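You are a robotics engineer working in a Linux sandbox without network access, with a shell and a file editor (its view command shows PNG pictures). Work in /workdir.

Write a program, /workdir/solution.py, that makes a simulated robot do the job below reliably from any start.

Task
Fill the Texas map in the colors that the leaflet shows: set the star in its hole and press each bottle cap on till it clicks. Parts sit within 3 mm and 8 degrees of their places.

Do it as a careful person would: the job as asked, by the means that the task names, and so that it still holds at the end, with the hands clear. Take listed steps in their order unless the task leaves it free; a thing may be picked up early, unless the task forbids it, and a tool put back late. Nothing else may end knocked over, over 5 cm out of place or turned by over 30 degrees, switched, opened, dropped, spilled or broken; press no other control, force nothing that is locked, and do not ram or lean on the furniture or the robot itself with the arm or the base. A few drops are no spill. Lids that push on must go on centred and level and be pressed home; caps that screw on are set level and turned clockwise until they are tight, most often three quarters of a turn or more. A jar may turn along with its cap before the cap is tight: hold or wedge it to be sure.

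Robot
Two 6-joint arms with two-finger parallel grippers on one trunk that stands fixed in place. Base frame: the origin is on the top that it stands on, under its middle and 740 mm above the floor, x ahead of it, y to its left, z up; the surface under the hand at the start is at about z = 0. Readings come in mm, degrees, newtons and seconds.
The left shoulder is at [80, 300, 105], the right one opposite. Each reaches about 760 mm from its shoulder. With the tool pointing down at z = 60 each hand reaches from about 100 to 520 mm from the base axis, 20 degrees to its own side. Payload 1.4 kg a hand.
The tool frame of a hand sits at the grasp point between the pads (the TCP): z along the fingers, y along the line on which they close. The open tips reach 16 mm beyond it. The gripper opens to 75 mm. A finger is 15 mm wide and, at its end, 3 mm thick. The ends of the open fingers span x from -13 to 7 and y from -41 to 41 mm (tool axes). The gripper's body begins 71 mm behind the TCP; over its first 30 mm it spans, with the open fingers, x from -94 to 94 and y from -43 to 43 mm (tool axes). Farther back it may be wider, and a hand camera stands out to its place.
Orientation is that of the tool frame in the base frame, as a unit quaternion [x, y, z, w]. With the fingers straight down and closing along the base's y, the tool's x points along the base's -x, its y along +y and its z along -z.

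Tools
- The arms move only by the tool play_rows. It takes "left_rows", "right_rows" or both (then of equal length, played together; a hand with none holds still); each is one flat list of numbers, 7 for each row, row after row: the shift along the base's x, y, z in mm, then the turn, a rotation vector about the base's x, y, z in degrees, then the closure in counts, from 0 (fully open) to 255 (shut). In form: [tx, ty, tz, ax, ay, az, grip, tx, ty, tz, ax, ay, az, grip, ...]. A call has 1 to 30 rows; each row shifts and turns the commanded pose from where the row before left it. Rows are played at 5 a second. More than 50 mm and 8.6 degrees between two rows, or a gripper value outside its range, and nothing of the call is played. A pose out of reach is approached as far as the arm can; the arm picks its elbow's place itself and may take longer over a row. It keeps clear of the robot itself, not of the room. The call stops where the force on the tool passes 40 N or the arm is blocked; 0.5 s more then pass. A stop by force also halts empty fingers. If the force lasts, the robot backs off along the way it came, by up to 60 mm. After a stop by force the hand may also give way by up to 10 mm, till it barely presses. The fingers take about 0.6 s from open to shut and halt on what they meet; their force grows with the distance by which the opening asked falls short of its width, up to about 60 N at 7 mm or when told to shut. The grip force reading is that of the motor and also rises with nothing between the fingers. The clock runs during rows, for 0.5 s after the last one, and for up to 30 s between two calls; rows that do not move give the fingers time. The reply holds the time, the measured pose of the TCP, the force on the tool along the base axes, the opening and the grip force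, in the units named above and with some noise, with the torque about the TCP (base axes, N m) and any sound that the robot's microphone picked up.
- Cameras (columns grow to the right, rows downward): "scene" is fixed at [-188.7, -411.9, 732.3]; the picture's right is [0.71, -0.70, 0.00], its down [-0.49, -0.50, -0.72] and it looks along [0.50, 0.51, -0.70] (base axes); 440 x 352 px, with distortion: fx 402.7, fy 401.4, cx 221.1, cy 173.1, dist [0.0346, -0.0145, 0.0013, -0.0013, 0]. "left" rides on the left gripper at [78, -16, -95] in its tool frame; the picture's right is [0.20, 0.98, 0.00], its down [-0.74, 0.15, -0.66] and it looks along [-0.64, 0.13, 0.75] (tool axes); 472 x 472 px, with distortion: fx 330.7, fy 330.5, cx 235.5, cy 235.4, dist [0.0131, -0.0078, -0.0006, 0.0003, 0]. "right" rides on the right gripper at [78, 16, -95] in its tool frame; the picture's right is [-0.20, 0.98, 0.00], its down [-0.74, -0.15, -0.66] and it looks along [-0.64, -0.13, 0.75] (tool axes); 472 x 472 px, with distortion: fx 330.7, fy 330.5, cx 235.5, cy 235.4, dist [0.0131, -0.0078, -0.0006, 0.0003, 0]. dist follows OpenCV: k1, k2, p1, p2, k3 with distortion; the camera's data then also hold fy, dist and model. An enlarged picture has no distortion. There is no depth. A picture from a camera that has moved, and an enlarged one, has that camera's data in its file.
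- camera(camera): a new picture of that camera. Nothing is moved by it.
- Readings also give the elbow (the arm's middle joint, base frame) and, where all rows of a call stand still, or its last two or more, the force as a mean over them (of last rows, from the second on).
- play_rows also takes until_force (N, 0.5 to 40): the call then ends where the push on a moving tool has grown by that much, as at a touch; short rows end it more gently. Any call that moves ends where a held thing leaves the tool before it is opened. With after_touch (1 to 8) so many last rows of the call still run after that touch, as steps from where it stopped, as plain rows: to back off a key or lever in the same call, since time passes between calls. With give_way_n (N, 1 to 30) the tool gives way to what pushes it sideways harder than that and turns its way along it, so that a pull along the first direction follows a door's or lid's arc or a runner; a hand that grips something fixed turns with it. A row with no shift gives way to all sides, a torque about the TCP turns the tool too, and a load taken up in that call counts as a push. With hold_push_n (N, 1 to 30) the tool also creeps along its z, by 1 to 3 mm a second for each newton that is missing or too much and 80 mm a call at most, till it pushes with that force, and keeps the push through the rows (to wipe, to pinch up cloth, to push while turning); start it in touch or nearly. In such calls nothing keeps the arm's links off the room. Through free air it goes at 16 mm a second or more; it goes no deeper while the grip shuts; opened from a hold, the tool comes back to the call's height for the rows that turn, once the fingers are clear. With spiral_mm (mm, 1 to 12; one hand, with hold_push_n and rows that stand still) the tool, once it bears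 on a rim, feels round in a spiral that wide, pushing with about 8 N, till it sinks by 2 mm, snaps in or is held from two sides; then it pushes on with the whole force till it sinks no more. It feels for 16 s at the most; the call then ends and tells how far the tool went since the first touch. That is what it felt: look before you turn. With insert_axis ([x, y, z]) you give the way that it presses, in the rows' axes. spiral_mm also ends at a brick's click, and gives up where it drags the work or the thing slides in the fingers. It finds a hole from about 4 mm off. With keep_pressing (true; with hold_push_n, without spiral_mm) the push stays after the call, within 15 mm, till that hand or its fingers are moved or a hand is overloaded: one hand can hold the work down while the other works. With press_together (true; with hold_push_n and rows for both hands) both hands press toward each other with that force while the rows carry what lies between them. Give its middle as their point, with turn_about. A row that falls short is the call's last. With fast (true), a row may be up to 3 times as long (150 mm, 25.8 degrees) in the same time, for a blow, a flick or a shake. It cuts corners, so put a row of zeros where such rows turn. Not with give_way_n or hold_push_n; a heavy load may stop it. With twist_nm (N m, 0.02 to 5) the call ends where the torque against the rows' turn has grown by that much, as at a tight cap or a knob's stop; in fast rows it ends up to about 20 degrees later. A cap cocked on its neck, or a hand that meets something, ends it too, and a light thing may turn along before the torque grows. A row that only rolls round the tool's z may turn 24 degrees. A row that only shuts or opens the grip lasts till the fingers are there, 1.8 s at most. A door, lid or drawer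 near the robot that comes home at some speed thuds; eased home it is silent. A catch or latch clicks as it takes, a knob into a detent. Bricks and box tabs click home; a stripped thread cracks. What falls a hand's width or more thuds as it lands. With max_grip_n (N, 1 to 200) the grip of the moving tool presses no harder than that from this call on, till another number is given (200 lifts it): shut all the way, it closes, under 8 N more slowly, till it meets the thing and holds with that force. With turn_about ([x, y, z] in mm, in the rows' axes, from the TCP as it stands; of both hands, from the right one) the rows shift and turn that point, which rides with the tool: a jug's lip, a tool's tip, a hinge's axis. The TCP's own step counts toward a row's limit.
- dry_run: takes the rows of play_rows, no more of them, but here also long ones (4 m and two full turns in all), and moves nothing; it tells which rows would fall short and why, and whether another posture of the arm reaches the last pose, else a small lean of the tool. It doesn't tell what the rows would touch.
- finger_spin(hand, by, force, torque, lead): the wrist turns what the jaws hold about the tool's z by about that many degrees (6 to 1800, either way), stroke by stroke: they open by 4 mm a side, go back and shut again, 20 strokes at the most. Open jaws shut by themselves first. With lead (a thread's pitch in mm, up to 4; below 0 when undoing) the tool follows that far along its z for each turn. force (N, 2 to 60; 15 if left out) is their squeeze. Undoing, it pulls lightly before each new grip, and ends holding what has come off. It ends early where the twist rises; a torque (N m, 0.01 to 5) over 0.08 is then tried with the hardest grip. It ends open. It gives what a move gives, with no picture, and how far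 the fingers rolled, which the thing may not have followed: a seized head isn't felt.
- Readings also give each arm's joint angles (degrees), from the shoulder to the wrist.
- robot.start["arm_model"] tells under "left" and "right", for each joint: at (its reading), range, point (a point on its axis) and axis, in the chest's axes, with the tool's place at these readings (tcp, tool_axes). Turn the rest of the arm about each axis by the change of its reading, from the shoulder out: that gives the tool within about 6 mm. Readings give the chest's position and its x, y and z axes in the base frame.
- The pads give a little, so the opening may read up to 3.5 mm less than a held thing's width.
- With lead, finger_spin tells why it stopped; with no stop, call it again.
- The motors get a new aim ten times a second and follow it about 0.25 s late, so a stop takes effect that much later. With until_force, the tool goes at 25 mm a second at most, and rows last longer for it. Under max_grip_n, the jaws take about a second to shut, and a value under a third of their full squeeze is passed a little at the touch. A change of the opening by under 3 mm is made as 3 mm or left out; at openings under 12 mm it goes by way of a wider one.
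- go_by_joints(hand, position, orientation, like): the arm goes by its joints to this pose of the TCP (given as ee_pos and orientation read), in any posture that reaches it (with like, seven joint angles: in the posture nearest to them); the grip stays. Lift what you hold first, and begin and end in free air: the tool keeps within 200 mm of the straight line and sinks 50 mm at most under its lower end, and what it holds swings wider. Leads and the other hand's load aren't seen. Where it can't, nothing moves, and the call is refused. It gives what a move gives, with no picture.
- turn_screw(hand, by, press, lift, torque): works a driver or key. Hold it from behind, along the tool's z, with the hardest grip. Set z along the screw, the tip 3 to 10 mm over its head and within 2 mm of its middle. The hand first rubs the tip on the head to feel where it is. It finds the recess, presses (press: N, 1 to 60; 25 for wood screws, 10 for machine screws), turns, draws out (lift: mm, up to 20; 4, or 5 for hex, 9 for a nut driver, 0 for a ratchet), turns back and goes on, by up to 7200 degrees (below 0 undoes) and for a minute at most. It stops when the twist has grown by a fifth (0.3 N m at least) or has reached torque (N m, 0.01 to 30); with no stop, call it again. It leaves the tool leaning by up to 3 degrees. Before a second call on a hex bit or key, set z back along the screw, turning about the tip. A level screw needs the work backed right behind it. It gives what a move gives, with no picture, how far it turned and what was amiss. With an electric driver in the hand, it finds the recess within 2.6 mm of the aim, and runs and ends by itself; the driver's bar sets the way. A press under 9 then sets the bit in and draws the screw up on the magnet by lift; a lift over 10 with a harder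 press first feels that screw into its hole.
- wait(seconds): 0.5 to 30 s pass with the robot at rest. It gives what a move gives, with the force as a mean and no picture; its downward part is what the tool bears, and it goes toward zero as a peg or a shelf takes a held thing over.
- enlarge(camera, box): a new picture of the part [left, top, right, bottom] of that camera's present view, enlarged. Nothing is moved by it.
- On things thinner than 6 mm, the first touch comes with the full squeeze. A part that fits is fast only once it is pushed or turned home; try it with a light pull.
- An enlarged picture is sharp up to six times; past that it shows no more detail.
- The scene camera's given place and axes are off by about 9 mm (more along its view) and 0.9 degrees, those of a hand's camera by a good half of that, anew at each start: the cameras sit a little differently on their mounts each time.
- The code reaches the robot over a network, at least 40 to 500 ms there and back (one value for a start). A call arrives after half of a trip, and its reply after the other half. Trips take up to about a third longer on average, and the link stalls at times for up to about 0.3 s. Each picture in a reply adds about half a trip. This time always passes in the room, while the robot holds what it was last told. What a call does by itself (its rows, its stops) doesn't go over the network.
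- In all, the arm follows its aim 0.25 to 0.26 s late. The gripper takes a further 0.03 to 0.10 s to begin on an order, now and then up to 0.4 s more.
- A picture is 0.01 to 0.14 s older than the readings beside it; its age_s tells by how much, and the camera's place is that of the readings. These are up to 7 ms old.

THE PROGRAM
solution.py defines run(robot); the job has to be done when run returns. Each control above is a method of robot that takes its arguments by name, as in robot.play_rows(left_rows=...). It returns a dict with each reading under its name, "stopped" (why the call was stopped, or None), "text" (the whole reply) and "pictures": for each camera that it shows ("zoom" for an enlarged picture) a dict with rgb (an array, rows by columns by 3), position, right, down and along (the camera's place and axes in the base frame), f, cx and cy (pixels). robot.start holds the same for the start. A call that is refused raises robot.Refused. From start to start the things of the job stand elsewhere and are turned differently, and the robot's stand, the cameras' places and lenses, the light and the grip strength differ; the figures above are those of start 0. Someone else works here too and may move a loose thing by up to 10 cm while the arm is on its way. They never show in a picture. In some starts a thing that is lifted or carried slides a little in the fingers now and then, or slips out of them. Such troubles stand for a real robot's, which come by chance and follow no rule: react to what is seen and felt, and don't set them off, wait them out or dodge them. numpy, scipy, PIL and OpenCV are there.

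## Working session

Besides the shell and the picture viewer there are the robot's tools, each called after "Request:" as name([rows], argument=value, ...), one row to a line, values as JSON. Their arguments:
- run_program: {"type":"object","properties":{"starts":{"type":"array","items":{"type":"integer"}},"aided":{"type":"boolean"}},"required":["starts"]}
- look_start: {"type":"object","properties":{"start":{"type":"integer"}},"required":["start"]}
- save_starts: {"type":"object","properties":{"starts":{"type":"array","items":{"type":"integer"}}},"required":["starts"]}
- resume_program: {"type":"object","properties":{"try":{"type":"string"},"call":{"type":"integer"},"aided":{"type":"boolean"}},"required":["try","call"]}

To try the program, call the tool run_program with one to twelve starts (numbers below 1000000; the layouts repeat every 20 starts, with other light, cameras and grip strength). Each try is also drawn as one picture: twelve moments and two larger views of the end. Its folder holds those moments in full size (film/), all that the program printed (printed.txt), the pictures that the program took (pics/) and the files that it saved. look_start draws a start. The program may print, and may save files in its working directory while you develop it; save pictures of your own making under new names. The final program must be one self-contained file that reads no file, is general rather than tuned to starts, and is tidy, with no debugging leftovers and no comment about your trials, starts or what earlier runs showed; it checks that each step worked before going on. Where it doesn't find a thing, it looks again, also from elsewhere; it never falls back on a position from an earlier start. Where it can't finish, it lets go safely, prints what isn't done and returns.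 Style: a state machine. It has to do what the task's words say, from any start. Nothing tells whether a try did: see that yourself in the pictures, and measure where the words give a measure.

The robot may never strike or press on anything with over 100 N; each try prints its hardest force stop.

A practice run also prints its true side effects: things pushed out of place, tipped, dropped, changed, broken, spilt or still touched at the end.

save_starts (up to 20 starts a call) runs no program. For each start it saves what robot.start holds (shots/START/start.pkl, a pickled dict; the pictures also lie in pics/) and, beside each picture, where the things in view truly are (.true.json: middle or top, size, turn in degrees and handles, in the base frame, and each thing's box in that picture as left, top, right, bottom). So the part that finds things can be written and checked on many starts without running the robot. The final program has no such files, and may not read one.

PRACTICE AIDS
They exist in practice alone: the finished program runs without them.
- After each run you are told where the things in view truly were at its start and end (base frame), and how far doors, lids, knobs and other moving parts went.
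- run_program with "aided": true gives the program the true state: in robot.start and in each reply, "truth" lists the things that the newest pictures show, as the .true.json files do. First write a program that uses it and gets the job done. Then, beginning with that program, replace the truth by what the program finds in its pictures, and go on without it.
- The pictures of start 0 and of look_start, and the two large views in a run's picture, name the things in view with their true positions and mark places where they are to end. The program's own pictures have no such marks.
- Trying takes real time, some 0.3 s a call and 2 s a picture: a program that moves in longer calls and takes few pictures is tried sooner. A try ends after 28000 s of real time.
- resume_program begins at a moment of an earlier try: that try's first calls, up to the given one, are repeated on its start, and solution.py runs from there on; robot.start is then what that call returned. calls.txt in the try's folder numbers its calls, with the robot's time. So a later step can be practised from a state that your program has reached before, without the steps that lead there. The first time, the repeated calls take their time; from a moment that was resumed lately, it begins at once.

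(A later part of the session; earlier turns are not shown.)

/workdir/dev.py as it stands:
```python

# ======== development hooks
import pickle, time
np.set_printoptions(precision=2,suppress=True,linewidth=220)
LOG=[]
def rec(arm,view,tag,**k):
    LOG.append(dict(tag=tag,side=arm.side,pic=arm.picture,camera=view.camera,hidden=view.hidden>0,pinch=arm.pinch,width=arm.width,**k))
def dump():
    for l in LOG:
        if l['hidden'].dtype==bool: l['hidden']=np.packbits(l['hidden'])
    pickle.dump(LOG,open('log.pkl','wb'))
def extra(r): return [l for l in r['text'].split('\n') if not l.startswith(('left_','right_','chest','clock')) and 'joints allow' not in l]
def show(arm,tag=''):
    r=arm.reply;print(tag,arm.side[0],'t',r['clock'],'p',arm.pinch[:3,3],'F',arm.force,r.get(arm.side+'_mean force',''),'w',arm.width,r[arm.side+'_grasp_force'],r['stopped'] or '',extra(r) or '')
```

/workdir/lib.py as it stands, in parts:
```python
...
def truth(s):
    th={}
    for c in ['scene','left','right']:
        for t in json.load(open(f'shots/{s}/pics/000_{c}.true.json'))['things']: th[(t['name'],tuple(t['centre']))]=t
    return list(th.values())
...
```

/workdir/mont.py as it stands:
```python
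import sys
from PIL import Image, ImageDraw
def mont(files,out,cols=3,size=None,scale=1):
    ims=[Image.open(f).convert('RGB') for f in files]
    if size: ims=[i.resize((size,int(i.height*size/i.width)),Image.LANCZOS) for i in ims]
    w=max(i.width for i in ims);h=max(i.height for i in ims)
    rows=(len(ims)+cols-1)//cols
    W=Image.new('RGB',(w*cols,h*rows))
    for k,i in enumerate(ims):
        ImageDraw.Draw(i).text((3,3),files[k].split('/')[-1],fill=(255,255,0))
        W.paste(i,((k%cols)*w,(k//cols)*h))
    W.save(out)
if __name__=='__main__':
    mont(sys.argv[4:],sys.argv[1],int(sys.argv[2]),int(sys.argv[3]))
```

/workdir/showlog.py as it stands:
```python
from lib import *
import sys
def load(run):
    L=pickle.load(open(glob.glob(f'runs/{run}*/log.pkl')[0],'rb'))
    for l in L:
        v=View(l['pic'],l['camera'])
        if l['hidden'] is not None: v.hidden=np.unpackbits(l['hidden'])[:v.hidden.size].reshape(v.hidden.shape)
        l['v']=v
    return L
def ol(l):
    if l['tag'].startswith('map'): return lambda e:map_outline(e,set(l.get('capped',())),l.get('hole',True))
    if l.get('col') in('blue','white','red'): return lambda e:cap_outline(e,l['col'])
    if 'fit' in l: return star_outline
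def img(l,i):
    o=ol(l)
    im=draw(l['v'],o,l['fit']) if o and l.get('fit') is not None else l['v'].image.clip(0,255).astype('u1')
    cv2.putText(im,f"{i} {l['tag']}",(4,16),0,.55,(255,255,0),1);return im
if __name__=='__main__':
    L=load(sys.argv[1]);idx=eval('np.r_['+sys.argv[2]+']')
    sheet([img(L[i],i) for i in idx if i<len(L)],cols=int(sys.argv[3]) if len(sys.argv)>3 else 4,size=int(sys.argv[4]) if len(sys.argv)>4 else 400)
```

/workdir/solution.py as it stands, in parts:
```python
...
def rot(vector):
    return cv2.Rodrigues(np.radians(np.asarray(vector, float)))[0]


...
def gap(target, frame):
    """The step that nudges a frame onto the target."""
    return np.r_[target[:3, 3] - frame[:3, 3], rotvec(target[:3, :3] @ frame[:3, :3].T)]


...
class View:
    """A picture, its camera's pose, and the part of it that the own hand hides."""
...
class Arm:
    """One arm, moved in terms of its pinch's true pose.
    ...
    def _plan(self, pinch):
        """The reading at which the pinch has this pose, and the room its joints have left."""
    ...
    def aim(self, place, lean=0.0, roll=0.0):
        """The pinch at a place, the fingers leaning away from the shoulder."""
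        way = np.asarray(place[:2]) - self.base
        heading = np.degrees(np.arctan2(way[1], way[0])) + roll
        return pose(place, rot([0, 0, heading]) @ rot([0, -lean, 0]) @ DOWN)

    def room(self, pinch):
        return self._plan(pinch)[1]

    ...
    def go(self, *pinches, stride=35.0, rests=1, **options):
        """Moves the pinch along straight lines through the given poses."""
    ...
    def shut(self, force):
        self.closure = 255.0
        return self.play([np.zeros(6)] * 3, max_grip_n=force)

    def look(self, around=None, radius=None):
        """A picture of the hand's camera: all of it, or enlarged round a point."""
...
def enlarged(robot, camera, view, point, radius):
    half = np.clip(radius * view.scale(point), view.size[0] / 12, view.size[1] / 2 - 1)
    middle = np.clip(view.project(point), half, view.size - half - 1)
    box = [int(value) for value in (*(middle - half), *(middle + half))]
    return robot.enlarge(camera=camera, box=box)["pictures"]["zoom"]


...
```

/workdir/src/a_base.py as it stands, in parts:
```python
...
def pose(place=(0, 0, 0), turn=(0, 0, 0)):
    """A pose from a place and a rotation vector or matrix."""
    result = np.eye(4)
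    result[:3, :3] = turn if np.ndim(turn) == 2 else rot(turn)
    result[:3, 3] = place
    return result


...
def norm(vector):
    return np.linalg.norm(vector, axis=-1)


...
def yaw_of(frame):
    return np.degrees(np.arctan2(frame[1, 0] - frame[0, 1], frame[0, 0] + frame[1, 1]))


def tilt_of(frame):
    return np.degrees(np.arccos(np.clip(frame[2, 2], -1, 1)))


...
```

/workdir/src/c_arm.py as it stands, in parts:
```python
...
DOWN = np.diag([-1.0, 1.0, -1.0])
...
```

```bash
cd /workdir && ls runs/007_start3 runs/007_start3/film; cut -c1-260 runs/007_start3/calls.txt; grep -n -i "stop\|force" runs/007_start3/printed.txt | head
```

```text
runs/007_start3:
calls.txt
film
film.png
log.pkl
pics
printed.txt
solution.py

runs/007_start3/film:
00_0s.png
01_1s.png
02_10s.png
03_15s.png
04_21s.png
05_26s.png
06_26s.png
07_32s.png
08_37s.png
09_43s.png
10_46s.png
11_47s.png
1 1.2 s camera
2 3.8 s play_rows
3 3.9 s camera
4 5.8 s play_rows
5 5.9 s camera
6 9.6 s play_rows
7 9.8 s camera
8 9.9 s enlarge
9 11.2 s play_rows
10 11.3 s camera
11 11.5 s enlarge
12 14.4 s play_rows
13 14.5 s camera
14 14.6 s enlarge
15 16.9 s play_rows
16 17.0 s camera
17 17.2 s enlarge
18 19.0 s play_rows
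19 19.1 s camera
20 19.3 s enlarge
21 20.5 s play_rows
22 20.6 s camera
23 20.8 s enlarge
24 23.1 s play_rows
25 23.1 s camera
26 23.3 s enlarge
27 26.4 s play_rows
28 26.4 s camera
29 26.6 s enlarge
30 29.6 s play_rows
31 32.5 s play_rows
32 32.5 s camera
33 34.3 s play_rows
34 34.4 s camera
35 37.5 s play_rows
36 37.6 s camera
37 37.7 s enlarge
38 39.6 s play_rows
39 39.7 s camera
40 39.9 s enlarge
41 41.5 s play_rows
42 41.6 s camera
43 41.8 s enlarge
44 43.5 s play_rows
45 43.6 s camera
46 43.7 s enlarge
47 46.4 s play_rows
48 46.5 s camera
```

View /workdir/runs/007_start3/film.png

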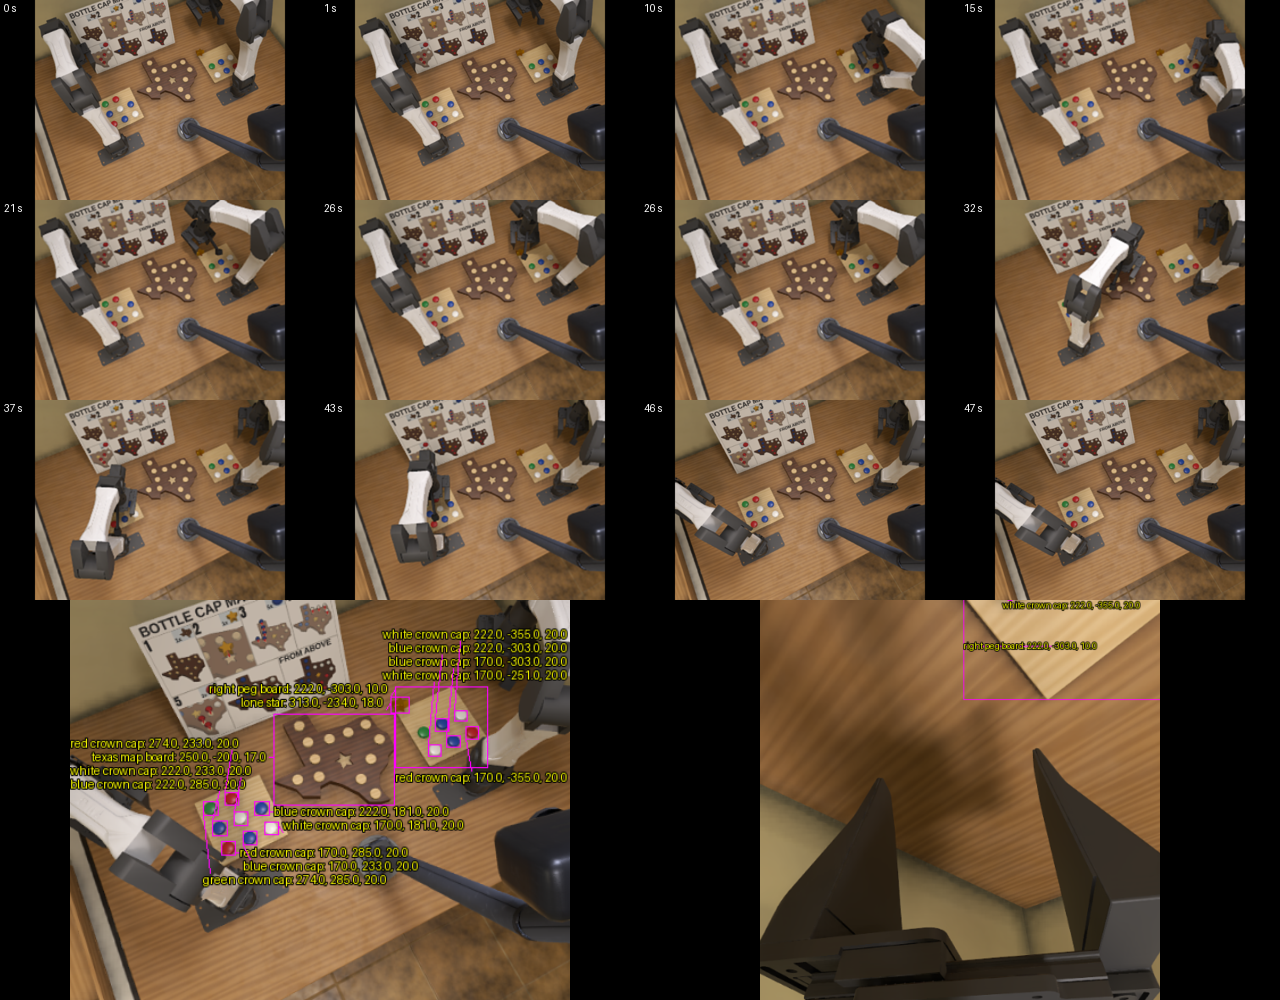

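```bash
cd /workdir && cut -c1-220 runs/007_start3/printed.txt; cat > t10.py <<'E'
from showlog import *
st=pickle.load(open('shots/3/start.pkl','rb'))
print(st['arm_model']['right'])
L=load('007_start3')
for i,l in enumerate(L):
    P=l['pinch'];print(i,l['tag'],l['side'],P[:3,3],'lean',tilt_of(P@pose(turn=DOWN)).round(1),'yaw',yaw_of(P@pose(turn=DOWN)).round(1))
E
python3 t10.py; ls runs/007_start3/pics | head -80 | tr '\n' ' '
```

```text
True
True
map right 0.95 268 [-24.25 -11.14  -2.97   0.11   4.49  -3.89] [0.05 0.04 0.07 0.05 0.05 0.03]
map right 0.94 308 [ 0.25 -0.93  0.13 -0.34  0.11  0.11] [0.05 0.02 0.05 0.03 0.04 0.02]
[ 0.98 -0.01 -0.71 -1.92  3.2  -2.4   0.05  0.25  0.3   0.01 -0.02 -0.16] [260.9  -25.53 -91.23]
blue [array([ 177.36, -307.46]), array([ 227.85, -307.87])]
cap 1.0 92 [ 174.3  -306.29   26.26] [ 0.03  0.08 -0.  ] inhand [ 6.54 -0.63 42.42] [0.23 0.09 0.44 0.48 0.48 0.01]
white [array([ 178.56, -255.53]), array([ 225.84, -356.69])]
cap 0.99 93 [ 174.23 -257.97   25.9 ] [ 0.04  0.1  -0.  ] inhand [14.41 42.14 53.61] [0.27 0.1  0.45 0.47 0.46 0.01]
red [array([ 178.56, -356.03])]
cap 0.82 81 [ 176.79 -355.25   21.89] [-0.49  0.13 -0.  ] inhand [ 8.8   0.67 18.87] [0.3  0.39 0.41 0.4  0.38 0.01]
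blue [array([ 180.71, -308.02]), array([ 229.82, -308.69])]
cap 1.0 70 [ 181.14 -308.69   11.92] [-0.    0.01 -0.  ] inhand [51.99  1.73 74.26] [0.15 0.1  0.65 0.49 0.5  0.01]
map left 0.97 332 [ -9.91 -13.88   4.22  -3.04  -2.65  -0.37] [0.03 0.05 0.06 0.04 0.03 0.02]
map left 0.95 251 [-1.63 -0.21  0.34 -0.14  0.07  0.05] [0.05 0.04 0.06 0.05 0.03 0.03]
[-1.87  0.96 -0.33  3.01 -0.45  0.48 -1.31 -0.33 -0.62  0.08  0.28 -0.01] [249.24 -20.01 -89.32]
blue [array([160.95, 234.06]), array([212.99, 184.04]), array([212.51, 286.76])]
cap 1.0 89 [158.17 235.63  26.71] [ 0.13  0.03 -0.  ] inhand [11.12 -5.29 37.96] [0.19 0.1  0.4  0.48 0.48 0.01]
white [array([164.59, 180.17]), array([215.74, 234.99])]
cap 1.0 98 [159.47 182.49  25.19] [0.13 0.02 0.  ] inhand [11.12 -2.25 15.53] [0.26 0.1  0.32 0.43 0.41 0.01]
red [array([165.63, 283.66])]
cap 1.0 56 [158.44 283.82  28.34] [ 0.09 -0.06  0.  ] inhand [61.72 42.32 47.16] [0.38 0.1  0.67 0.49 0.49 0.01]
blue [array([168.32, 234.53]), array([213.75, 185.08]), array([212.68, 288.25])]
cap 1.0 57 [163.18 235.02  13.47] [ 0.01 -0.   -0.  ] inhand [ 51.17 -18.8   74.14] [0.26 0.14 1.24 0.5  0.5  0.01]
[]
{'at': [0.23, 24.9, 0.0, 72.75, 82.53, 89.87, 0.44], 'range': [[-148.0, 173.0], [-88.0, 118.0], [0.0, 0.0], [2.0, 175.0], [-88.0, 88.0], [2.0, 178.0], [-118.0, 118.0]], 'point': [[60.0, -300.0, -40.9], [80.0, -299.9, 0.0], [80.0, -299.9, 0.0], [191.1, -299.4, 239.5], [441.9, -298.4, 266.3], [481.2, -298.3, 192.2], [441.6, -298.4, 157.0]], 'axis': [[0.0, 0.0, 1.0], [-0.004, 1.0, 0.0], [0.0, 0.0, 0.0], [-0.004, 1.0, 0.0], [-0.004, 1.0, 0.0], [-1.0, -0.004, 0.0031], [-0.0032, 0.0023, -1.0]], 'slides': [False, False, False, False, False, False, False], 'tcp': [397.2, -297.9, 26.2], 'tool_axes': [[-1.0, 0.0036, 0.0032], [0.0036, 1.0, 0.0023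], [-0.0032, 0.0023, -1.0]]}
0 map right [252.98 -36.19 100.49] lean 10.2 yaw 53.7
1 map right [224.9  -76.65  69.92] lean 0.1 yaw 24.3
2 board right [ 180.97 -306.45   68.66] lean 0.4 yaw -4.2
3 cap right [ 180.97 -306.45   68.66] lean 0.4 yaw -4.2
4 board right [ 183.5  -300.39   80.42] lean 6.1 yaw 0.8
5 cap right [ 183.5  -300.39   80.42] lean 6.1 yaw 0.8
6 board right [ 177.89 -357.59   42.57] lean 18.2 yaw -46.0
7 cap right [ 177.89 -357.59   42.57] lean 18.2 yaw -46.0
8 board right [ 231.31 -311.37   87.39] lean 1.5 yaw -2.2
9 cap right [ 231.31 -311.37   87.39] lean 1.5 yaw -2.2
10 starwide right [ 334.17 -241.33   78.19] lean 0.4 yaw 12.3
11 starzoom right [ 334.17 -241.33   78.19] lean 0.4 yaw 12.3
12 starwide right [ 324.44 -240.02   47.74] lean 4.7 yaw 13.1
13 starzoom right [ 324.44 -240.02   47.74] lean 4.7 yaw 13.1
14 starwide right [ 323.98 -238.38   62.61] lean 0.1 yaw 52.8
15 starzoom right [ 323.98 -238.38   62.61] lean 0.1 yaw 52.8
16 starwide right [ 322.65 -239.     62.68] lean 9.7 yaw -26.7
17 starzoom right [ 322.65 -239.     62.68] lean 9.7 yaw -26.7
18 map left [250.36  -8.25 100.58] lean 10.1 yaw -58.4
19 map left [223.71  33.89  69.95] lean 0.3 yaw -28.6
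20 board left [170.32 234.28  64.69] lean 0.3 yaw -31.1
21 cap left [170.32 234.28  64.69] lean 0.3 yaw -31.1
22 board left [167.94 180.75  42.37] lean 9.8 yaw -27.4
23 cap left [167.94 180.75  42.37] lean 9.8 yaw -27.4
24 board left [169.18 216.39  84.57] lean 10.0 yaw -41.5
25 cap left [169.18 216.39  84.57] lean 10.0 yaw -41.5
26 board left [217.94 232.82  87.41] lean 0.4 yaw -23.0
27 cap left [217.94 232.82  87.41] lean 0.4 yaw -23.0
000_left.json 000_left.png 000_right.json 000_right.png 000_scene.json 000_scene.png 001_scene.json 001_scene.png 003_right.json 003_right.png 005_right.json 005_right.png 008_right.json 008_right.png 009_zoom.json 009_zoom.png 011_right.json 011_right.png 012_zoom.json 012_zoom.png 014_right.json 014_right.png 015_zoom.json 015_zoom.png 018_right.json 018_right.png 019_zoom.json 019_zoom.png 021_right.json 021_right.png 022_zoom.json 022_zoom.png 025_right.json 025_right.png 026_zoom.json 026_zoom.png 028_right.json 028_right.png 029_zoom.json 029_zoom.png 032_right.json 032_right.png 033_zoom.json 033_zoom.png 037_left.json 037_left.png 039_left.json 039_left.png 042_left.json 042_left.png 043_zoom.json 043_zoom.png 045_left.json 045_left.png 046_zoom.json 046_zoom.png 048_left.json 048_left.png 049_zoom.json 049_zoom.png 052_left.json 052_left.png 053_zoom.json 053_zoom.png 055_scene.json 055_scene.png 
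```

```bash
cd /workdir && cat > exp3.py <<'E'
def run(robot):
  try:
    arms=[Arm(robot,s) for s in('left','right')];L,R=arms
    a=R
    def dry(P):
        st=gap(a._plan(P)[0],a.reading)
        r=robot.dry_run(right_rows=[float(x) for x in (*st,0)])
        return r['text']
    print(dry(a.aim([170,-300,17],0,0)))
    print(dry(a.aim([270,-300,17],0,0)))
    seen={}
    for d in (105,125,145,170):
      for lean in (0,12,24):
        row=[]
        for roll in (-110,-90,-60,-30,0,30,60,90,110):
            P=a.aim([60+d,-300,17],lean,0)@pose(turn=[0,0,-roll])
            t=dry(P);import re
            k=re.sub(r'[-\d.]+','#',t);seen.setdefault(k,(len(seen),t));row.append('%d/%3.0f'%(seen[k][0],a.room(P)))
        print(d,lean,*row)
    for k,v in seen.items(): print(v)
    a.go(a.aim([230,-300,100],0,0));show(a)
    for x in (200,185,170):
        a.go(a.aim([x,-300,100],0,0));show(a)
        a.go(a.aim([x,-300,45],0,0));show(a)
        a.go(a.aim([x,-300,100],0,0));show(a)
  finally: dump()
E
cat src/[a-y]_*.py dev.py expc.py exp3.py > solution.py
```

```text
(no output)
```

Request:
run_program(starts=[3], aided=true)

```text
start 3: the program ran to its end; ended at 23 s after 120 calls; force stops 0; side effects: none; picture: runs/008_start3/film.png
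truly, at the start (base frame, mm): texas map board middle [250.0, -20.0, 17.0], turned -90.0 degrees; lone star middle [313.0, -234.0, 18.0], turned 21.0 degrees; red crown cap middle [170.0, 285.0, 20.0], turned -90.0 degrees; blue crown cap middle [170.0, 233.0, 20.0], turned -90.0 degrees; white crown cap middle [170.0, 181.0, 20.0], turned -90.0 degrees; blue crown cap middle [222.0, 285.0, 20.0], turned -90.0 degrees; white crown cap middle [222.0, 233.0, 20.0], turned -90.0 degrees; blue crown cap middle [222.0, 181.0, 20.0], turned -90.0 degrees; red crown cap middle [274.0, 233.0, 20.0], turned -90.0 degrees; white crown cap middle [170.0, -251.0, 20.0], turned -90.0 degrees; blue crown cap middle [170.0, -303.0, 20.0], turned -90.0 degrees; red crown cap middle [170.0, -355.0, 20.0], turned -90.0 degrees; blue crown cap middle [222.0, -303.0, 20.0], turned -90.0 degrees; white crown cap middle [222.0, -355.0, 20.0], turned -90.0 degrees; green crown cap middle [274.0, 285.0, 20.0], turned -90.0 degrees; green crown cap middle [222.0, -251.0, 20.0], turned -90.0 degrees
truly, at the end (base frame, mm): texas map board middle [250.0, -20.0, 17.0], turned -90.0 degrees; lone star middle [313.0, -234.0, 18.0], turned 21.0 degrees; red crown cap middle [170.0, 285.0, 20.0], turned -90.0 degrees; blue crown cap middle [170.0, 233.0, 20.0], turned -90.0 degrees; white crown cap middle [170.0, 181.0, 20.0], turned -90.0 degrees; blue crown cap middle [222.0, 285.0, 20.0], turned -90.0 degrees; white crown cap middle [222.0, 233.0, 20.0], turned -90.0 degrees; blue crown cap middle [222.0, 181.0, 20.0], turned -90.0 degrees; red crown cap middle [274.0, 233.0, 20.0], turned -90.0 degrees; white crown cap middle [170.0, -251.0, 20.0], turned -90.0 degrees; blue crown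 cap middle [170.0, -303.0, 20.0], turned -90.0 degrees; red crown cap middle [170.0, -355.0, 20.0], turned -90.0 degrees; blue crown cap middle [222.0, -303.0, 20.0], turned -90.0 degrees; white crown cap middle [222.0, -355.0, 20.0], turned -90.0 degrees; right peg board middle [222.0, -303.0, 10.0], turned -90.0 degrees; green crown cap middle [222.0, -251.0, 20.0], turned -90.0 degrees
46.0 mm and 0.0 degrees; no clear posture reaches the last pose from here; it does with the tool turned by [-21.0, 21.0, 0.0] degrees about the base axes)
every row is in reach
105 0 0/  6 0/  7 0/  8 1/  9 0/  9 0/  9 0/  8 0/  7 0/  6
105 12 2/  3 2/  4 0/  5 0/  6 0/  6 0/  6 0/  5 2/  4 2/  3
105 24 2/  1 2/  2 2/  3 0/  3 2/  3 2/  3 2/  3 2/  2 2/  1
125 0 0/  7 0/  8 1/  9 1/ 10 0/ 11 0/ 10 1/  9 0/  8 0/  7
125 12 0/  4 0/  4 0/  6 0/  7 0/  7 0/  7 0/  6 0/  4 0/  4
125 24 2/  1 2/  2 0/  3 0/  4 2/  4 0/  4 0/  3 2/  2 2/  1
145 0 1/  8 1/  9 1/ 11 1/ 12 0/ 12 0/ 12 1/ 11 1/  9 1/  8
145 12 0/  4 1/  5 1/  7 1/  8 0/  8 0/  8 1/  7 1/  5 0/  4
145 24 0/  1 0/  2 1/  3 0/  4 0/  5 0/  4 1/  3 1/  2 0/  1
170 0 1/ 10 1/ 11 1/ 13 1/ 14 1/ 15 1/ 14 1/ 13 1/ 11 1/ 10
170 12 1/  5 1/  7 1/  8 1/ 10 0/ 10 0/ 10 1/  8 1/  7 1/  5
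170 24 1/  1 1/  2 1/  4 1/  5 0/  6 0/  5 1/  4 1/  2 1/  1
(0, "right hand would fall short: row 1 (row 1: the arm would meet the robot's body; short by 31.0 mm and 13.0 degrees; no clear posture reaches the last pose from here; it does with the tool turned by [10.0, 28.0, 0.0] degrees about the base axes)")
(1, 'every row is in reach')
(2, "right hand would fall short: row 1 (row 1: the arm would meet the robot's body; short by 46.0 mm and 20.0 degrees; no clear posture reaches the last pose from here)")
 r t 14.0 p [ 230.07 -300.26   99.9 ] F [3. 1. 2.]  w 74.9 0.2  
 r t 15.0 p [ 200.4  -299.81  100.09] F [ 2.6 -0.7  1.8]  w 74.9 0.1  
 r t 16.0 p [ 199.   -299.84   54.21] F [16.4  1.7 20.8]  w 74.9 0.2  ["right hand out of reach, approached as far as the arm can: row 2 (row 2: the arm would meet the robot's body; short by 5.0 mm and 0.0 degrees)"]
 r t 17.2 p [ 200.33 -300.07   94.9 ] F [-0.2  0.7 -3.2]  w 74.9 0.0  
 r t 18.2 p [ 185.37 -299.47  100.1 ] F [ 1.6 -1.4  0. ]  w 74.9 0.0  
 r t 19.2 p [ 184.47 -299.86   67.2 ] F [ 7.4  2.  10.5]  w 74.9 0.1  ["right hand out of reach, approached as far as the arm can: row 2 (row 2: the arm would meet the robot's body; short by 20.0 mm and 0.0 degrees)"]
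 r t 20.2 p [ 185.6  -299.9    97.49] F [-2.3 -0.3 -1.9]  w 74.9 0.1  
 r t 21.3 p [ 170.63 -300.4   100.59] F [ 0.9 -0.3  0.5]  w 74.9 0.0  
 r t 22.1 p [ 169.54 -300.67   79.01] F [ 5.8  0.8 10.9]  w 74.9 0.1  ["right hand out of reach, approached as far as the arm can: row 1 (row 1: the arm would meet the robot's body; short by 5.0 mm and 0.0 degrees)"]
 r t 23.1 p [ 168.94 -299.56   98.41] F [-0.9 -0.7 -1.9]  w 74.9 0.1
```

```bash
cd /workdir && cat > exp4.py <<'E'
def run(robot):
  try:
    arms=[Arm(robot,s) for s in('left','right')];L,R=arms
    R.go(R.aim([300,-60,90],0,-20))
    L.go(L.aim([270,260,60],15,0)@pose(turn=[0,0,50]))
    L.look()
    v=View(robot.start['pictures']['scene'])
    enlarged(robot,'scene',v,np.array([300,-60,170.]),170)
    R.go(R.aim([300,-60,90],0,70))
    enlarged(robot,'scene',v,np.array([300,-60,170.]),170)
    R.shut(10)
    enlarged(robot,'scene',v,np.array([300,-60,170.]),170)
    R.go(R.aim([215,-300,70],0,0))
    enlarged(robot,'scene',v,np.array([140,-300,150.]),220)
    L.go(L.aim([260,100,200],60,0)@pose(turn=[0,0,0]));show(L)
    L.look()
  finally: dump()
E
cat src/[a-y]_*.py dev.py expc.py exp4.py > solution.py
```

```text
(no output)
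```

Request:
run_program(starts=[10], aided=true)

```text
start 10: the program ran to its end; ended at 23 s after 12 calls; force stops 0; side effects: none; picture: runs/009_start10/film.png
truly, at the start (base frame, mm): texas map board middle [371.0, 18.0, 17.0], turned -91.0 degrees; lone star middle [392.0, -183.0, 22.0], turned -34.0 degrees; red crown cap middle [275.0, 335.0, 20.0], turned -95.0 degrees; blue crown cap middle [271.0, 284.0, 20.0], turned -95.0 degrees; white crown cap middle [266.0, 232.0, 20.0], turned -95.0 degrees; blue crown cap middle [327.0, 331.0, 20.0], turned -95.0 degrees; white crown cap middle [323.0, 279.0, 20.0], turned -95.0 degrees; blue crown cap middle [318.0, 227.0, 20.0], turned -95.0 degrees; red crown cap middle [374.0, 275.0, 20.0], turned -95.0 degrees; white crown cap middle [270.0, -201.0, 20.0], turned -90.0 degrees; blue crown cap middle [270.0, -253.0, 20.0], turned -90.0 degrees; red crown cap middle [270.0, -305.0, 20.0], turned -90.0 degrees; blue crown cap middle [322.0, -253.0, 20.0], turned -90.0 degrees; white crown cap middle [322.0, -305.0, 20.0], turned -90.0 degrees; green crown cap middle [379.0, 326.0, 20.0], turned -95.0 degrees; left peg board middle [323.0, 279.0, 10.0], turned -95.0 degrees
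truly, at the end (base frame, mm): texas map board middle [371.0, 18.0, 17.0], turned -91.0 degrees; lone star middle [392.0, -183.0, 22.0], turned -34.0 degrees; blue crown cap middle [327.0, 331.0, 20.0], turned -95.0 degrees; white crown cap middle [270.0, -201.0, 20.0], turned -90.0 degrees; blue crown cap middle [270.0, -253.0, 20.0], turned -90.0 degrees; red crown cap middle [270.0, -305.0, 20.0], turned -90.0 degrees; blue crown cap middle [322.0, -253.0, 20.0], turned -90.0 degrees; white crown cap middle [322.0, -305.0, 20.0], turned -90.0 degrees; right peg board middle [322.0, -253.0, 10.0], turned -90.0 degrees; green crown cap middle [322.0, -201.0, 20.0], turned -90.0 degrees; left peg board middle [323.0, 279.0, 10.0], turned -95.0 degrees; green crown cap middle [379.0, 326.0, 20.0], turned -95.0 degrees; cap map leaflet middle [627.0, 15.0, 133.0], turned -90.0 degrees
 l t 22.5 p [259.22  99.71 199.07] F [ 0.6 -0.2  1.6]  w 75.0 0.1
```

```bash
cd /workdir && ls runs/009_start10/pics/*.png && python3 mont.py v/a.png 3 520 $(ls runs/009_start10/pics/*.png | grep -v 000_)
```

```text
runs/009_start10/pics/000_left.png
runs/009_start10/pics/000_right.png
runs/009_start10/pics/000_scene.png
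runs/009_start10/pics/004_left.png
runs/009_start10/pics/005_zoom.png
runs/009_start10/pics/007_zoom.png
runs/009_start10/pics/010_zoom.png
runs/009_start10/pics/012_zoom.png
runs/009_start10/pics/015_left.png
```

View /workdir/v/a.png

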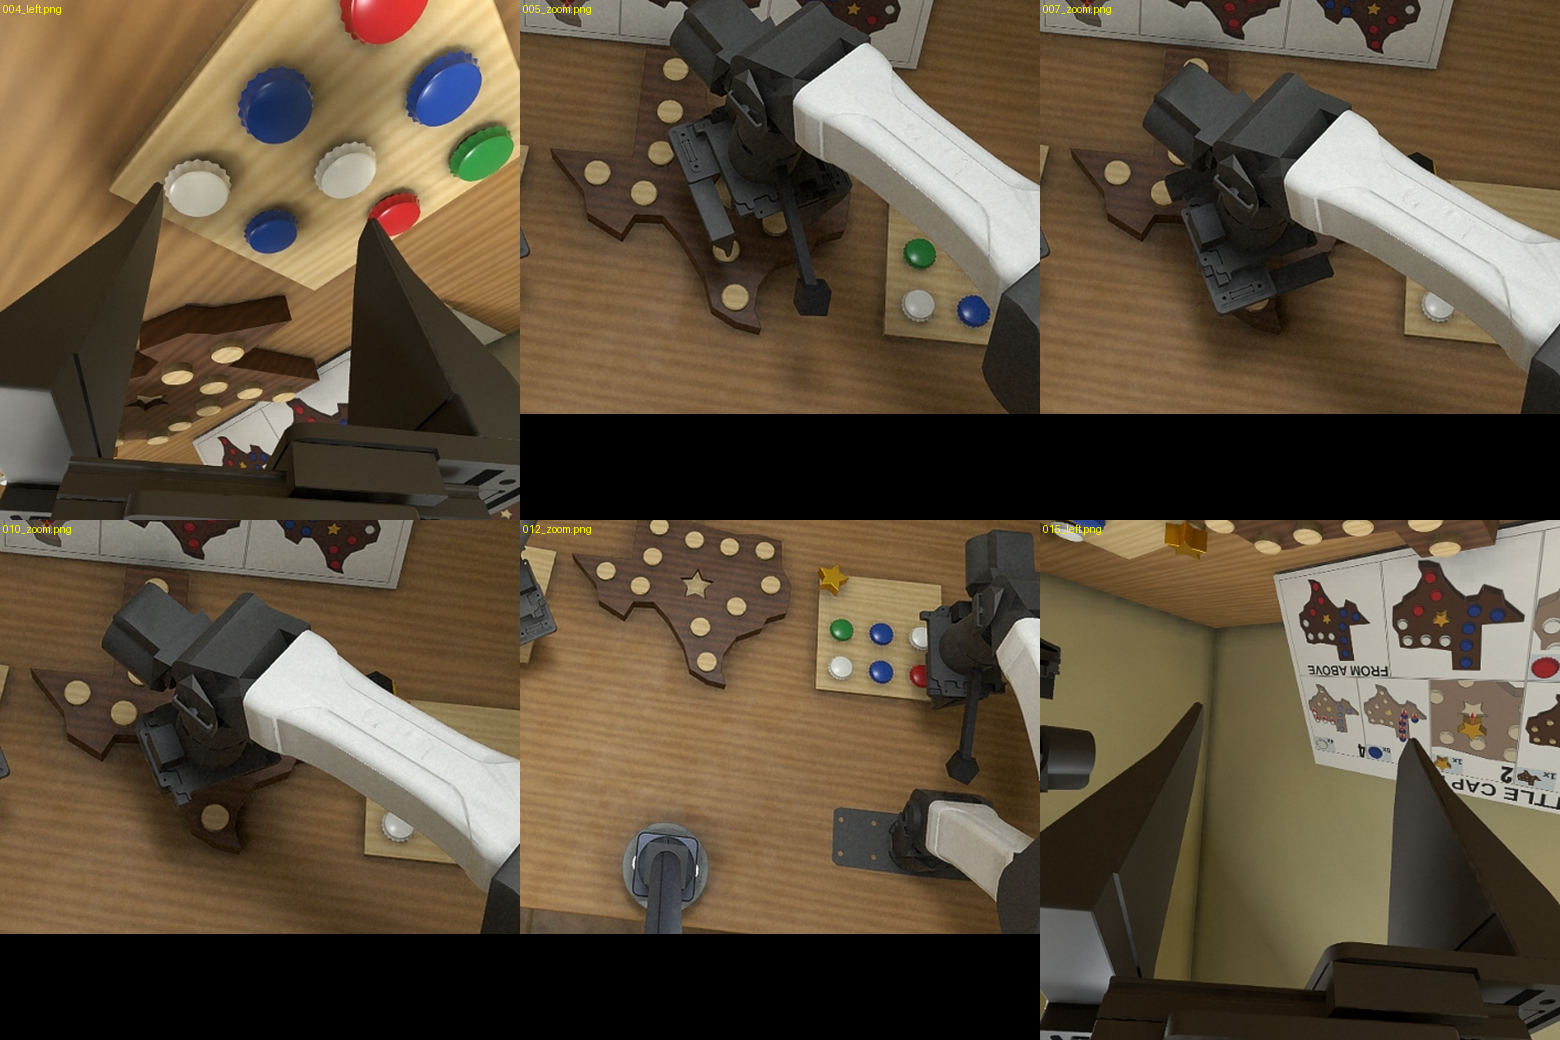

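```bash
cd /workdir && cat > exp3.py <<'E'
def run(robot):
    import re
    arms=[Arm(robot,s) for s in('left','right')];L,R=arms
    out=[]
    for a in arms:
      for z in ((17,70) if a is R else (17,)):
       for lean in ((-24,-12,0,12) if a is R else (-12,0)):
        row=[]
        for roll in (-100,-80,-60,-45,-30,-15,0,15,30,45,60,80,100):
            def P(d): return pose([60+d,a.sign*300,z],rot([0,0,roll])@rot([0,-lean,0])@DOWN)
            A,B=(a._plan(P(d))[0] for d in (220,70))
            rows=[*gap(A,a.reading),0]+[-10,0,0,0,0,0,0]*15
            t=robot.dry_run(**{a.side+'_rows':[float(x) for x in rows]})['text']
            out.append((a.side,z,lean,roll,t))
    pickle.dump(out,open('dry.pkl','wb'))
    for o in out[:3]+out[30:33]: print(o)
E
cat src/[a-y]_*.py dev.py expc.py exp3.py > solution.py
```

```text
(no output)
```

Request:
run_program(starts=[3], aided=true)

```text
start 3: the program ran to its end; ended at 15 s after 130 calls; force stops 0; side effects: none; picture: runs/010_start3/film.png
truly, at the start (base frame, mm): texas map board middle [250.0, -20.0, 17.0], turned -90.0 degrees; lone star middle [313.0, -234.0, 18.0], turned 21.0 degrees; red crown cap middle [170.0, 285.0, 20.0], turned -90.0 degrees; blue crown cap middle [170.0, 233.0, 20.0], turned -90.0 degrees; white crown cap middle [170.0, 181.0, 20.0], turned -90.0 degrees; blue crown cap middle [222.0, 285.0, 20.0], turned -90.0 degrees; white crown cap middle [222.0, 233.0, 20.0], turned -90.0 degrees; blue crown cap middle [222.0, 181.0, 20.0], turned -90.0 degrees; red crown cap middle [274.0, 233.0, 20.0], turned -90.0 degrees; white crown cap middle [170.0, -251.0, 20.0], turned -90.0 degrees; blue crown cap middle [170.0, -303.0, 20.0], turned -90.0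 degrees; red crown cap middle [170.0, -355.0, 20.0], turned -90.0 degrees; blue crown cap middle [222.0, -303.0, 20.0], turned -90.0 degrees; white crown cap middle [222.0, -355.0, 20.0], turned -90.0 degrees; green crown cap middle [274.0, 285.0, 20.0], turned -90.0 degrees; green crown cap middle [222.0, -251.0, 20.0], turned -90.0 degrees
truly, at the end (base frame, mm): texas map board middle [250.0, -20.0, 17.0], turned -90.0 degrees; lone star middle [313.0, -234.0, 18.0], turned 21.0 degrees; red crown cap middle [170.0, 285.0, 20.0], turned -90.0 degrees; blue crown cap middle [170.0, 233.0, 20.0], turned -90.0 degrees; white crown cap middle [170.0, 181.0, 20.0], turned -90.0 degrees; blue crown cap middle [222.0, 285.0, 20.0], turned -90.0 degrees; white crown cap middle [222.0, 233.0, 20.0], turned -90.0 degrees; blue crown cap middle [222.0, 181.0, 20.0], turned -90.0 degrees; red crown cap middle [274.0, 233.0, 20.0], turned -90.0 degrees; white crown cap middle [170.0, -251.0, 20.0], turned -90.0 degrees; blue crown cap middle [170.0, -303.0, 20.0], turned -90.0 degrees; red crown cap middle [170.0, -355.0, 20.0], turned -90.0 degrees; blue crown cap middle [222.0, -303.0, 20.0], turned -90.0 degrees; white crown cap middle [222.0, -355.0, 20.0], turned -90.0 degrees; green crown cap middle [274.0, 285.0, 20.0], turned -90.0 degrees; green crown cap middle [222.0, -251.0, 20.0], turned -90.0 degrees
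('left', 17, -12, -100, "left hand would fall short: row 11, 12, 13, 14, 15, 16 (row 11: the arm would meet the robot's body; short by 11.0 mm and 0.0 degrees; no clear posture reaches the last pose from here)")
('left', 17, -12, -80, "left hand would fall short: row 11, 12, 13, 14, 15, 16 (row 11: the arm would meet the robot's body; short by 4.0 mm and 0.0 degrees; no clear posture reaches the last pose from here)")
('left', 17, -12, -60, "left hand would fall short: row 13, 14, 15, 16 (row 13: the arm would meet the robot's body; short by 4.0 mm and 0.0 degrees; no clear posture reaches the last pose from here)")
('right', 17, -24, -30, 'every row is in reach')
('right', 17, -24, -15, "right hand would fall short: row 15, 16 (row 15: the arm would meet the robot's body; short by 8.0 mm and 0.0 degrees; no clear posture reaches the last pose from here; it does with the tool turned by [-13.0, 4.0, 6.0] degrees about the base axes)")
('right', 17, -24, 0, "right hand would fall short: row 14, 15, 16 (row 14: the arm would meet the robot's body; short by 13.0 mm and 0.0 degrees; no clear posture reaches the last pose from here; it does with the tool turned by [-27.0, 0.0, 12.0] degrees about the base axes)")
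```

```bash
cd /workdir && cat > t11.py <<'E'
from lib import *
import re
out=pickle.load(open('runs/010_start3/dry.pkl','rb'))
D=[]
last=None
for side,z,lean,roll,t in out:
    m=re.search(r'\(row (\d+): (.*?);? ?short by ([\d.]+)',t)
    if m: d=220-10*(int(m[1])-1)+float(m[3]); body='body' in m[2]
    else: d=70;body=False
    if last!=(side,z,lean): print('\n',side,z,lean,end=': ')
    last=(side,z,lean);print('%4.0f%s'%(d,' ' if body else '*'),end='')
    D.append((side,z,lean,roll,d,body))
pickle.dump(D,open('dry.pkl','wb'))
print()
# near caps by start
for s in range(20):
    ds=sorted(round(norm(np.array(t['centre'][:2])-[60,300*np.sign(t['centre'][1])])) for t in truth(s) if 'crown' in t['name'] and 'green' not in t['name'])
    print(s,ds[:5])
E
python3 t11.py
```

```text
 left 17 -12:  131  124  104  120  135  137  131  106   78   79  101  124  134 
 left 17 0:  135  130  120  117  152  160  159  129   85  100  119  131  135 
 right 17 -24:  130  111   78   70*  70*  88  103  108  107  109  101  112  126 
 right 17 -12:  134  124  101   79   78  106  131  137  134  121  104  124  131 
 right 17 0:  135  131  119  100   85  128  159  160  152  119  120  130  135 
 right 17 12:  135  135  133  120  110  155  188  187  169  130  133  134  135 
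 right 70 -24:  121  110   99   87   74   70*  80   88   85   87   98  109  121 
 right 70 -12:  121  115  104   92   79   70*  96  100   95   92  104  114  120 
 right 70 0:  122  120  112   99   85   70* 116  120  109  100  111  118  121 
 right 70 12:  121  123  119  106   93   78  158  159  136  109  120  123  121 
0 [210, 211, 213, 221, 232]
1 [210, 216, 217, 217, 224]
2 [210, 211, 213, 215, 221]
3 [110, 111, 120, 123, 129]
4 [213, 219, 220, 221, 224]
5 [201, 205, 210, 215, 221]
6 [160, 161, 167, 169, 173]
7 [211, 211, 213, 217, 235]
8 [160, 161, 167, 169, 173]
9 [210, 211, 213, 215, 222]
10 [210, 212, 215, 217, 218]
11 [160, 161, 169, 173, 199]
12 [210, 211, 213, 215, 221]
13 [210, 211, 213, 215, 221]
14 [201, 210, 210, 216, 217]
15 [207, 210, 210, 215, 218]
16 [203, 208, 210, 212, 215]
17 [166, 181, 186, 217, 218]
18 [160, 161, 167, 169, 173]
19 [160, 167, 168, 169, 174]
```

```bash
cd /workdir && cat > t12.py <<'E'
from lib import *
from scipy.optimize import least_squares
D=[d for d in pickle.load(open('dry.pkl','rb')) if d[0]=='right']
ds=np.arange(60,240,1.)
def pred(p,z,lean,roll):
    R=rot([0,0,roll])@rot([0,-lean,0])@DOWN
    pts=np.array([[p[0],p[1],p[2]],[p[3],p[4],p[5]],[p[3],-p[4],p[5]]])@R.T+[0,0,z]
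    rad=np.array([p[6],p[7],p[7]])
    dz=np.maximum(pts[:,2]-p[8],0)
    h=rad**2-dz**2-pts[:,1]**2
    return np.max(np.where(h>0,p[9]+np.sqrt(np.maximum(h,0))-pts[:,0],70).tolist()+[70])
f=lambda p:np.r_[[pred(p,z,l,r)-d for _,z,l,r,d,b in D],(p-p0)*.1]
p0=np.array([85,16,-111,0,45,-100,62,70,105,20.])
s=least_squares(f,p0,loss='soft_l1',f_scale=4);print(s.x)
r=f(s.x)[:len(D)];print(r.reshape(-1,13).round(0))
p=np.array([90,16,-113,0,45,-100,58,70,110,15.]);
print(f(np.round(s.x))[:len(D)].reshape(-1,13).round(0).min())
E
python3 t12.py
```

```text
[  89.57   20.65 -101.83   -5.04   42.59  -46.84   58.1    70.61  118.41   12.66]
[[ -3.   3.  17.   9.   1.  -1.  -3.  -1.   2.  -4.  -6.   2.   1.]
 [ -7.  -5.   3.  11.   4.   7.  -0.   1.  -0.  -2.   0.  -5.  -4.]
 [ -9.  -8.  -6.   1.   3.   5.  -2.   3.   0.   3.  -7.  -7.  -9.]
 [-12.  -9. -13.  -8. -10. -10. -12.  -6.  -7. -18. -13.  -8. -12.]
 [  6.   4.  -4.  -8.  -4.   0. -10. -18. -15.  -8.  -3.   5.   6.]
 [  6.   4.   0.  -2.  -3.   0. -26. -30. -19.  -2.   0.   5.   7.]
 [  4.   3.   1.   2.   3.   5.  -4.   7. -21.   1.   2.   5.   5.]
 [  2.   3.   1.   6.   7.   9.   7.  11.  13.   3.   0.   3.   2.]]
-30.0
```

```bash
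cd /workdir && cat > t12.py <<'E'
from lib import *
from scipy.optimize import least_squares
D=[d for d in pickle.load(open('dry.pkl','rb')) if d[0]=='right']
def pred(p,z,lean,roll):
    R=rot([0,0,roll])@rot([0,-lean,0])@DOWN
    pts=np.array([[p[0],p[1],p[2]],[p[3],p[4],p[5]],[p[3],-p[4],p[5]]])@R.T+[0,0,z]
    rad=np.array([p[6],p[7],p[7]])
    h=rad**2-pts[:,1]**2
    return np.max(np.where(h>0,p[8]+np.sqrt(np.maximum(h,0))-pts[:,0],70).tolist()+[70])
def f(p):
    r=np.array([pred(p,z,l,r)-d for _,z,l,r,d,b in D]);w=np.array([1 if d[1]==17 else .1 for d in D])
    return np.r_[np.where(r<0,3*r,r*w),(p-p0)*.1]
p0=np.array([85,16,-111,0,45,-100,62,70,20.])
s=least_squares(f,p0);print(s.x)
for p in (s.x,np.array([78,16,-111,0,45,-90,62,72,20.]),np.array([85,20,-111,0,42,-100,56,74,20.])):
    print(np.array([pred(p,z,l,r)-d for _,z,l,r,d,b in D]).reshape(-1,13).round(0))
    print(np.array([pred(p,17,l,r) for l in(-12,0,12,24) for r in range(-60,1,10)]).reshape(4,-1).round())
E
python3 t12.py
```

```text
[ 100.64   22.17 -129.39  -13.78   30.58  -74.38   65.85  105.19   -0.46]
[[ 6.  5. 18. 12.  6.  2. -2.  0.  4. -1. -1.  4. 10.]
 [ 3.  0.  8. 18.  9.  9.  2.  3.  2.  1.  5.  0.  6.]
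 [ 2. -0.  2. 12. 18.  9.  3.  8.  4.  3.  1.  1.  2.]
 [-1.  0. -2.  6.  9. -2. -1.  4. -0. -4. -2.  1. -1.]
 [15.  6. -3. -5.  2. 20. 21. 20. 26. 21.  2.  7. 15.]
 [16.  9.  5.  5.  8. 45. 37. 40. 41. 30.  5. 10. 17.]
 [15. 11.  9. 13. 18. 67. 46. 48. 47. 22. 10. 13. 16.]
 [13. 12. 12. 20. 26. 75. 29. 32. 33. 17. 11. 12. 13.]]
[[109. 101.  93.  87. 107. 122. 133.]
 [121. 115. 109. 103. 122. 148. 162.]
 [131. 128. 124. 119. 126. 168. 187.]
 [140. 139. 137. 134. 129. 184. 206.]]
[[  7.   4.  10.  12.  20.  11.   3.   3.   6.   2.   6.   3.  11.]
 [  5.   4.   9.  16.  27.  16.   2.   1.   1.   4.   6.   4.   8.]
 [  1.   5.   8.  16.  27.  14.  -1.   1.   0.  11.   7.   6.   1.]
 [ -7.   4.   7.  15.  14.   3.  -9.  -6.  -4.   5.   7.   5.  -7.]
 [ 16.   5. -11.  -5.  16.  29.  26.  23.  28.  24.   9.   6.  16.]
 [ 18.  13.   6.   3.  26.  52.  37.  38.  40.  33.   6.  14.  19.]
 [ 14.  16.  15.  17.  27.  72.  42.  41.  43.  30.  16.  18.  15.]
 [  7.  16.  21.  29.  31.  80.  21.  22.  29.  26.  20.  16.   7.]]
[[110. 100.  92. 105. 117. 126. 133.]
 [127. 120. 112. 112. 134. 149. 158.]
 [140. 137. 132. 124. 146. 168. 179.]
 [149. 150. 148. 143. 153. 182. 196.]]
[[  5.   0.   6.   1.  13.   7.   2.   4.   7.   3.   6.  -1.   9.]
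 [  4.   2.   8.  15.  14.  11.   1.   2.   3.   4.   5.   2.   7.]
 [  0.   4.   8.  17.  20.   7.  -2.   3.   2.   7.   7.   5.   0.]
 [ -9.   3.   8.  17.  18.  -7.  -9.  -4.  -4.   7.   8.   4.  -9.]
 [ 14.   1. -15. -16.   9.  25.  25.  24.  29.  25.   9.   2.  14.]
 [ 17.  11.   5.   2.  13.  47.  36.  39.  42.  33.   5.  12.  18.]
 [ 13.  15.  15.  18.  20.  65.  41.  43.  45.  26.  16.  17.  14.]
 [  5.  15.  22.  31.  35.  70.  21.  24.  29.  28.  21.  15.   5.]]
[[109.  99.  89.  92. 109. 123. 132.]
 [127. 121. 114. 105. 122. 144. 157.]
 [141. 139. 134. 128. 123. 162. 179.]
 [149. 152. 152. 148. 142. 176. 195.]]
```

```bash
cd /workdir && python3 -c "
from lib import *
for t in truth(2):
    if 'crown' in t['name'] and 'blue' in t['name'] or 'star' in t['name'] or 'board' in t['name']: print(t)
" | cut -c1-250 | awk 'NR<9'; python3 showlog.py 007_start2 3,5,7,9,21,23 3 520
```

```text
{'name': 'texas map board', 'centre': [362.0, 3.0, 17.0], 'size': [299.0, 283.0, 34.0], 'yaw': -92.0, 'tilt': 0, 'foot_top_z': [0.0, 35.0]}
{'name': 'lone star', 'centre': [376.0, -253.0, 22.0], 'size': [42.0, 40.0, 20.0], 'yaw': -90.0, 'tilt': 0, 'foot_top_z': [12.0, 32.0], 'box': [281, 18, 356, 102]}
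{'name': 'blue crown cap', 'centre': [270.0, 283.0, 20.0], 'size': [30.0, 30.0, 6.0], 'yaw': -90.0, 'tilt': 0, 'foot_top_z': [17.0, 23.0]}
{'name': 'blue crown cap', 'centre': [322.0, 335.0, 20.0], 'size': [30.0, 30.0, 6.0], 'yaw': -90.0, 'tilt': 0, 'foot_top_z': [17.0, 23.0]}
{'name': 'blue crown cap', 'centre': [322.0, 231.0, 20.0], 'size': [30.0, 30.0, 6.0], 'yaw': -90.0, 'tilt': 0, 'foot_top_z': [17.0, 23.0]}
{'name': 'blue crown cap', 'centre': [270.0, -253.0, 20.0], 'size': [30.0, 30.0, 6.0], 'yaw': -90.0, 'tilt': 0, 'foot_top_z': [17.0, 23.0]}
{'name': 'blue crown cap', 'centre': [322.0, -253.0, 20.0], 'size': [30.0, 30.0, 6.0], 'yaw': -90.0, 'tilt': 0, 'foot_top_z': [17.0, 23.0]}
{'name': 'left peg board', 'centre': [322.0, 283.0, 10.0], 'size': [164.0, 164.0, 20.0], 'yaw': -90.0, 'tilt': 0, 'foot_top_z': [0.0, 21.0]}
```

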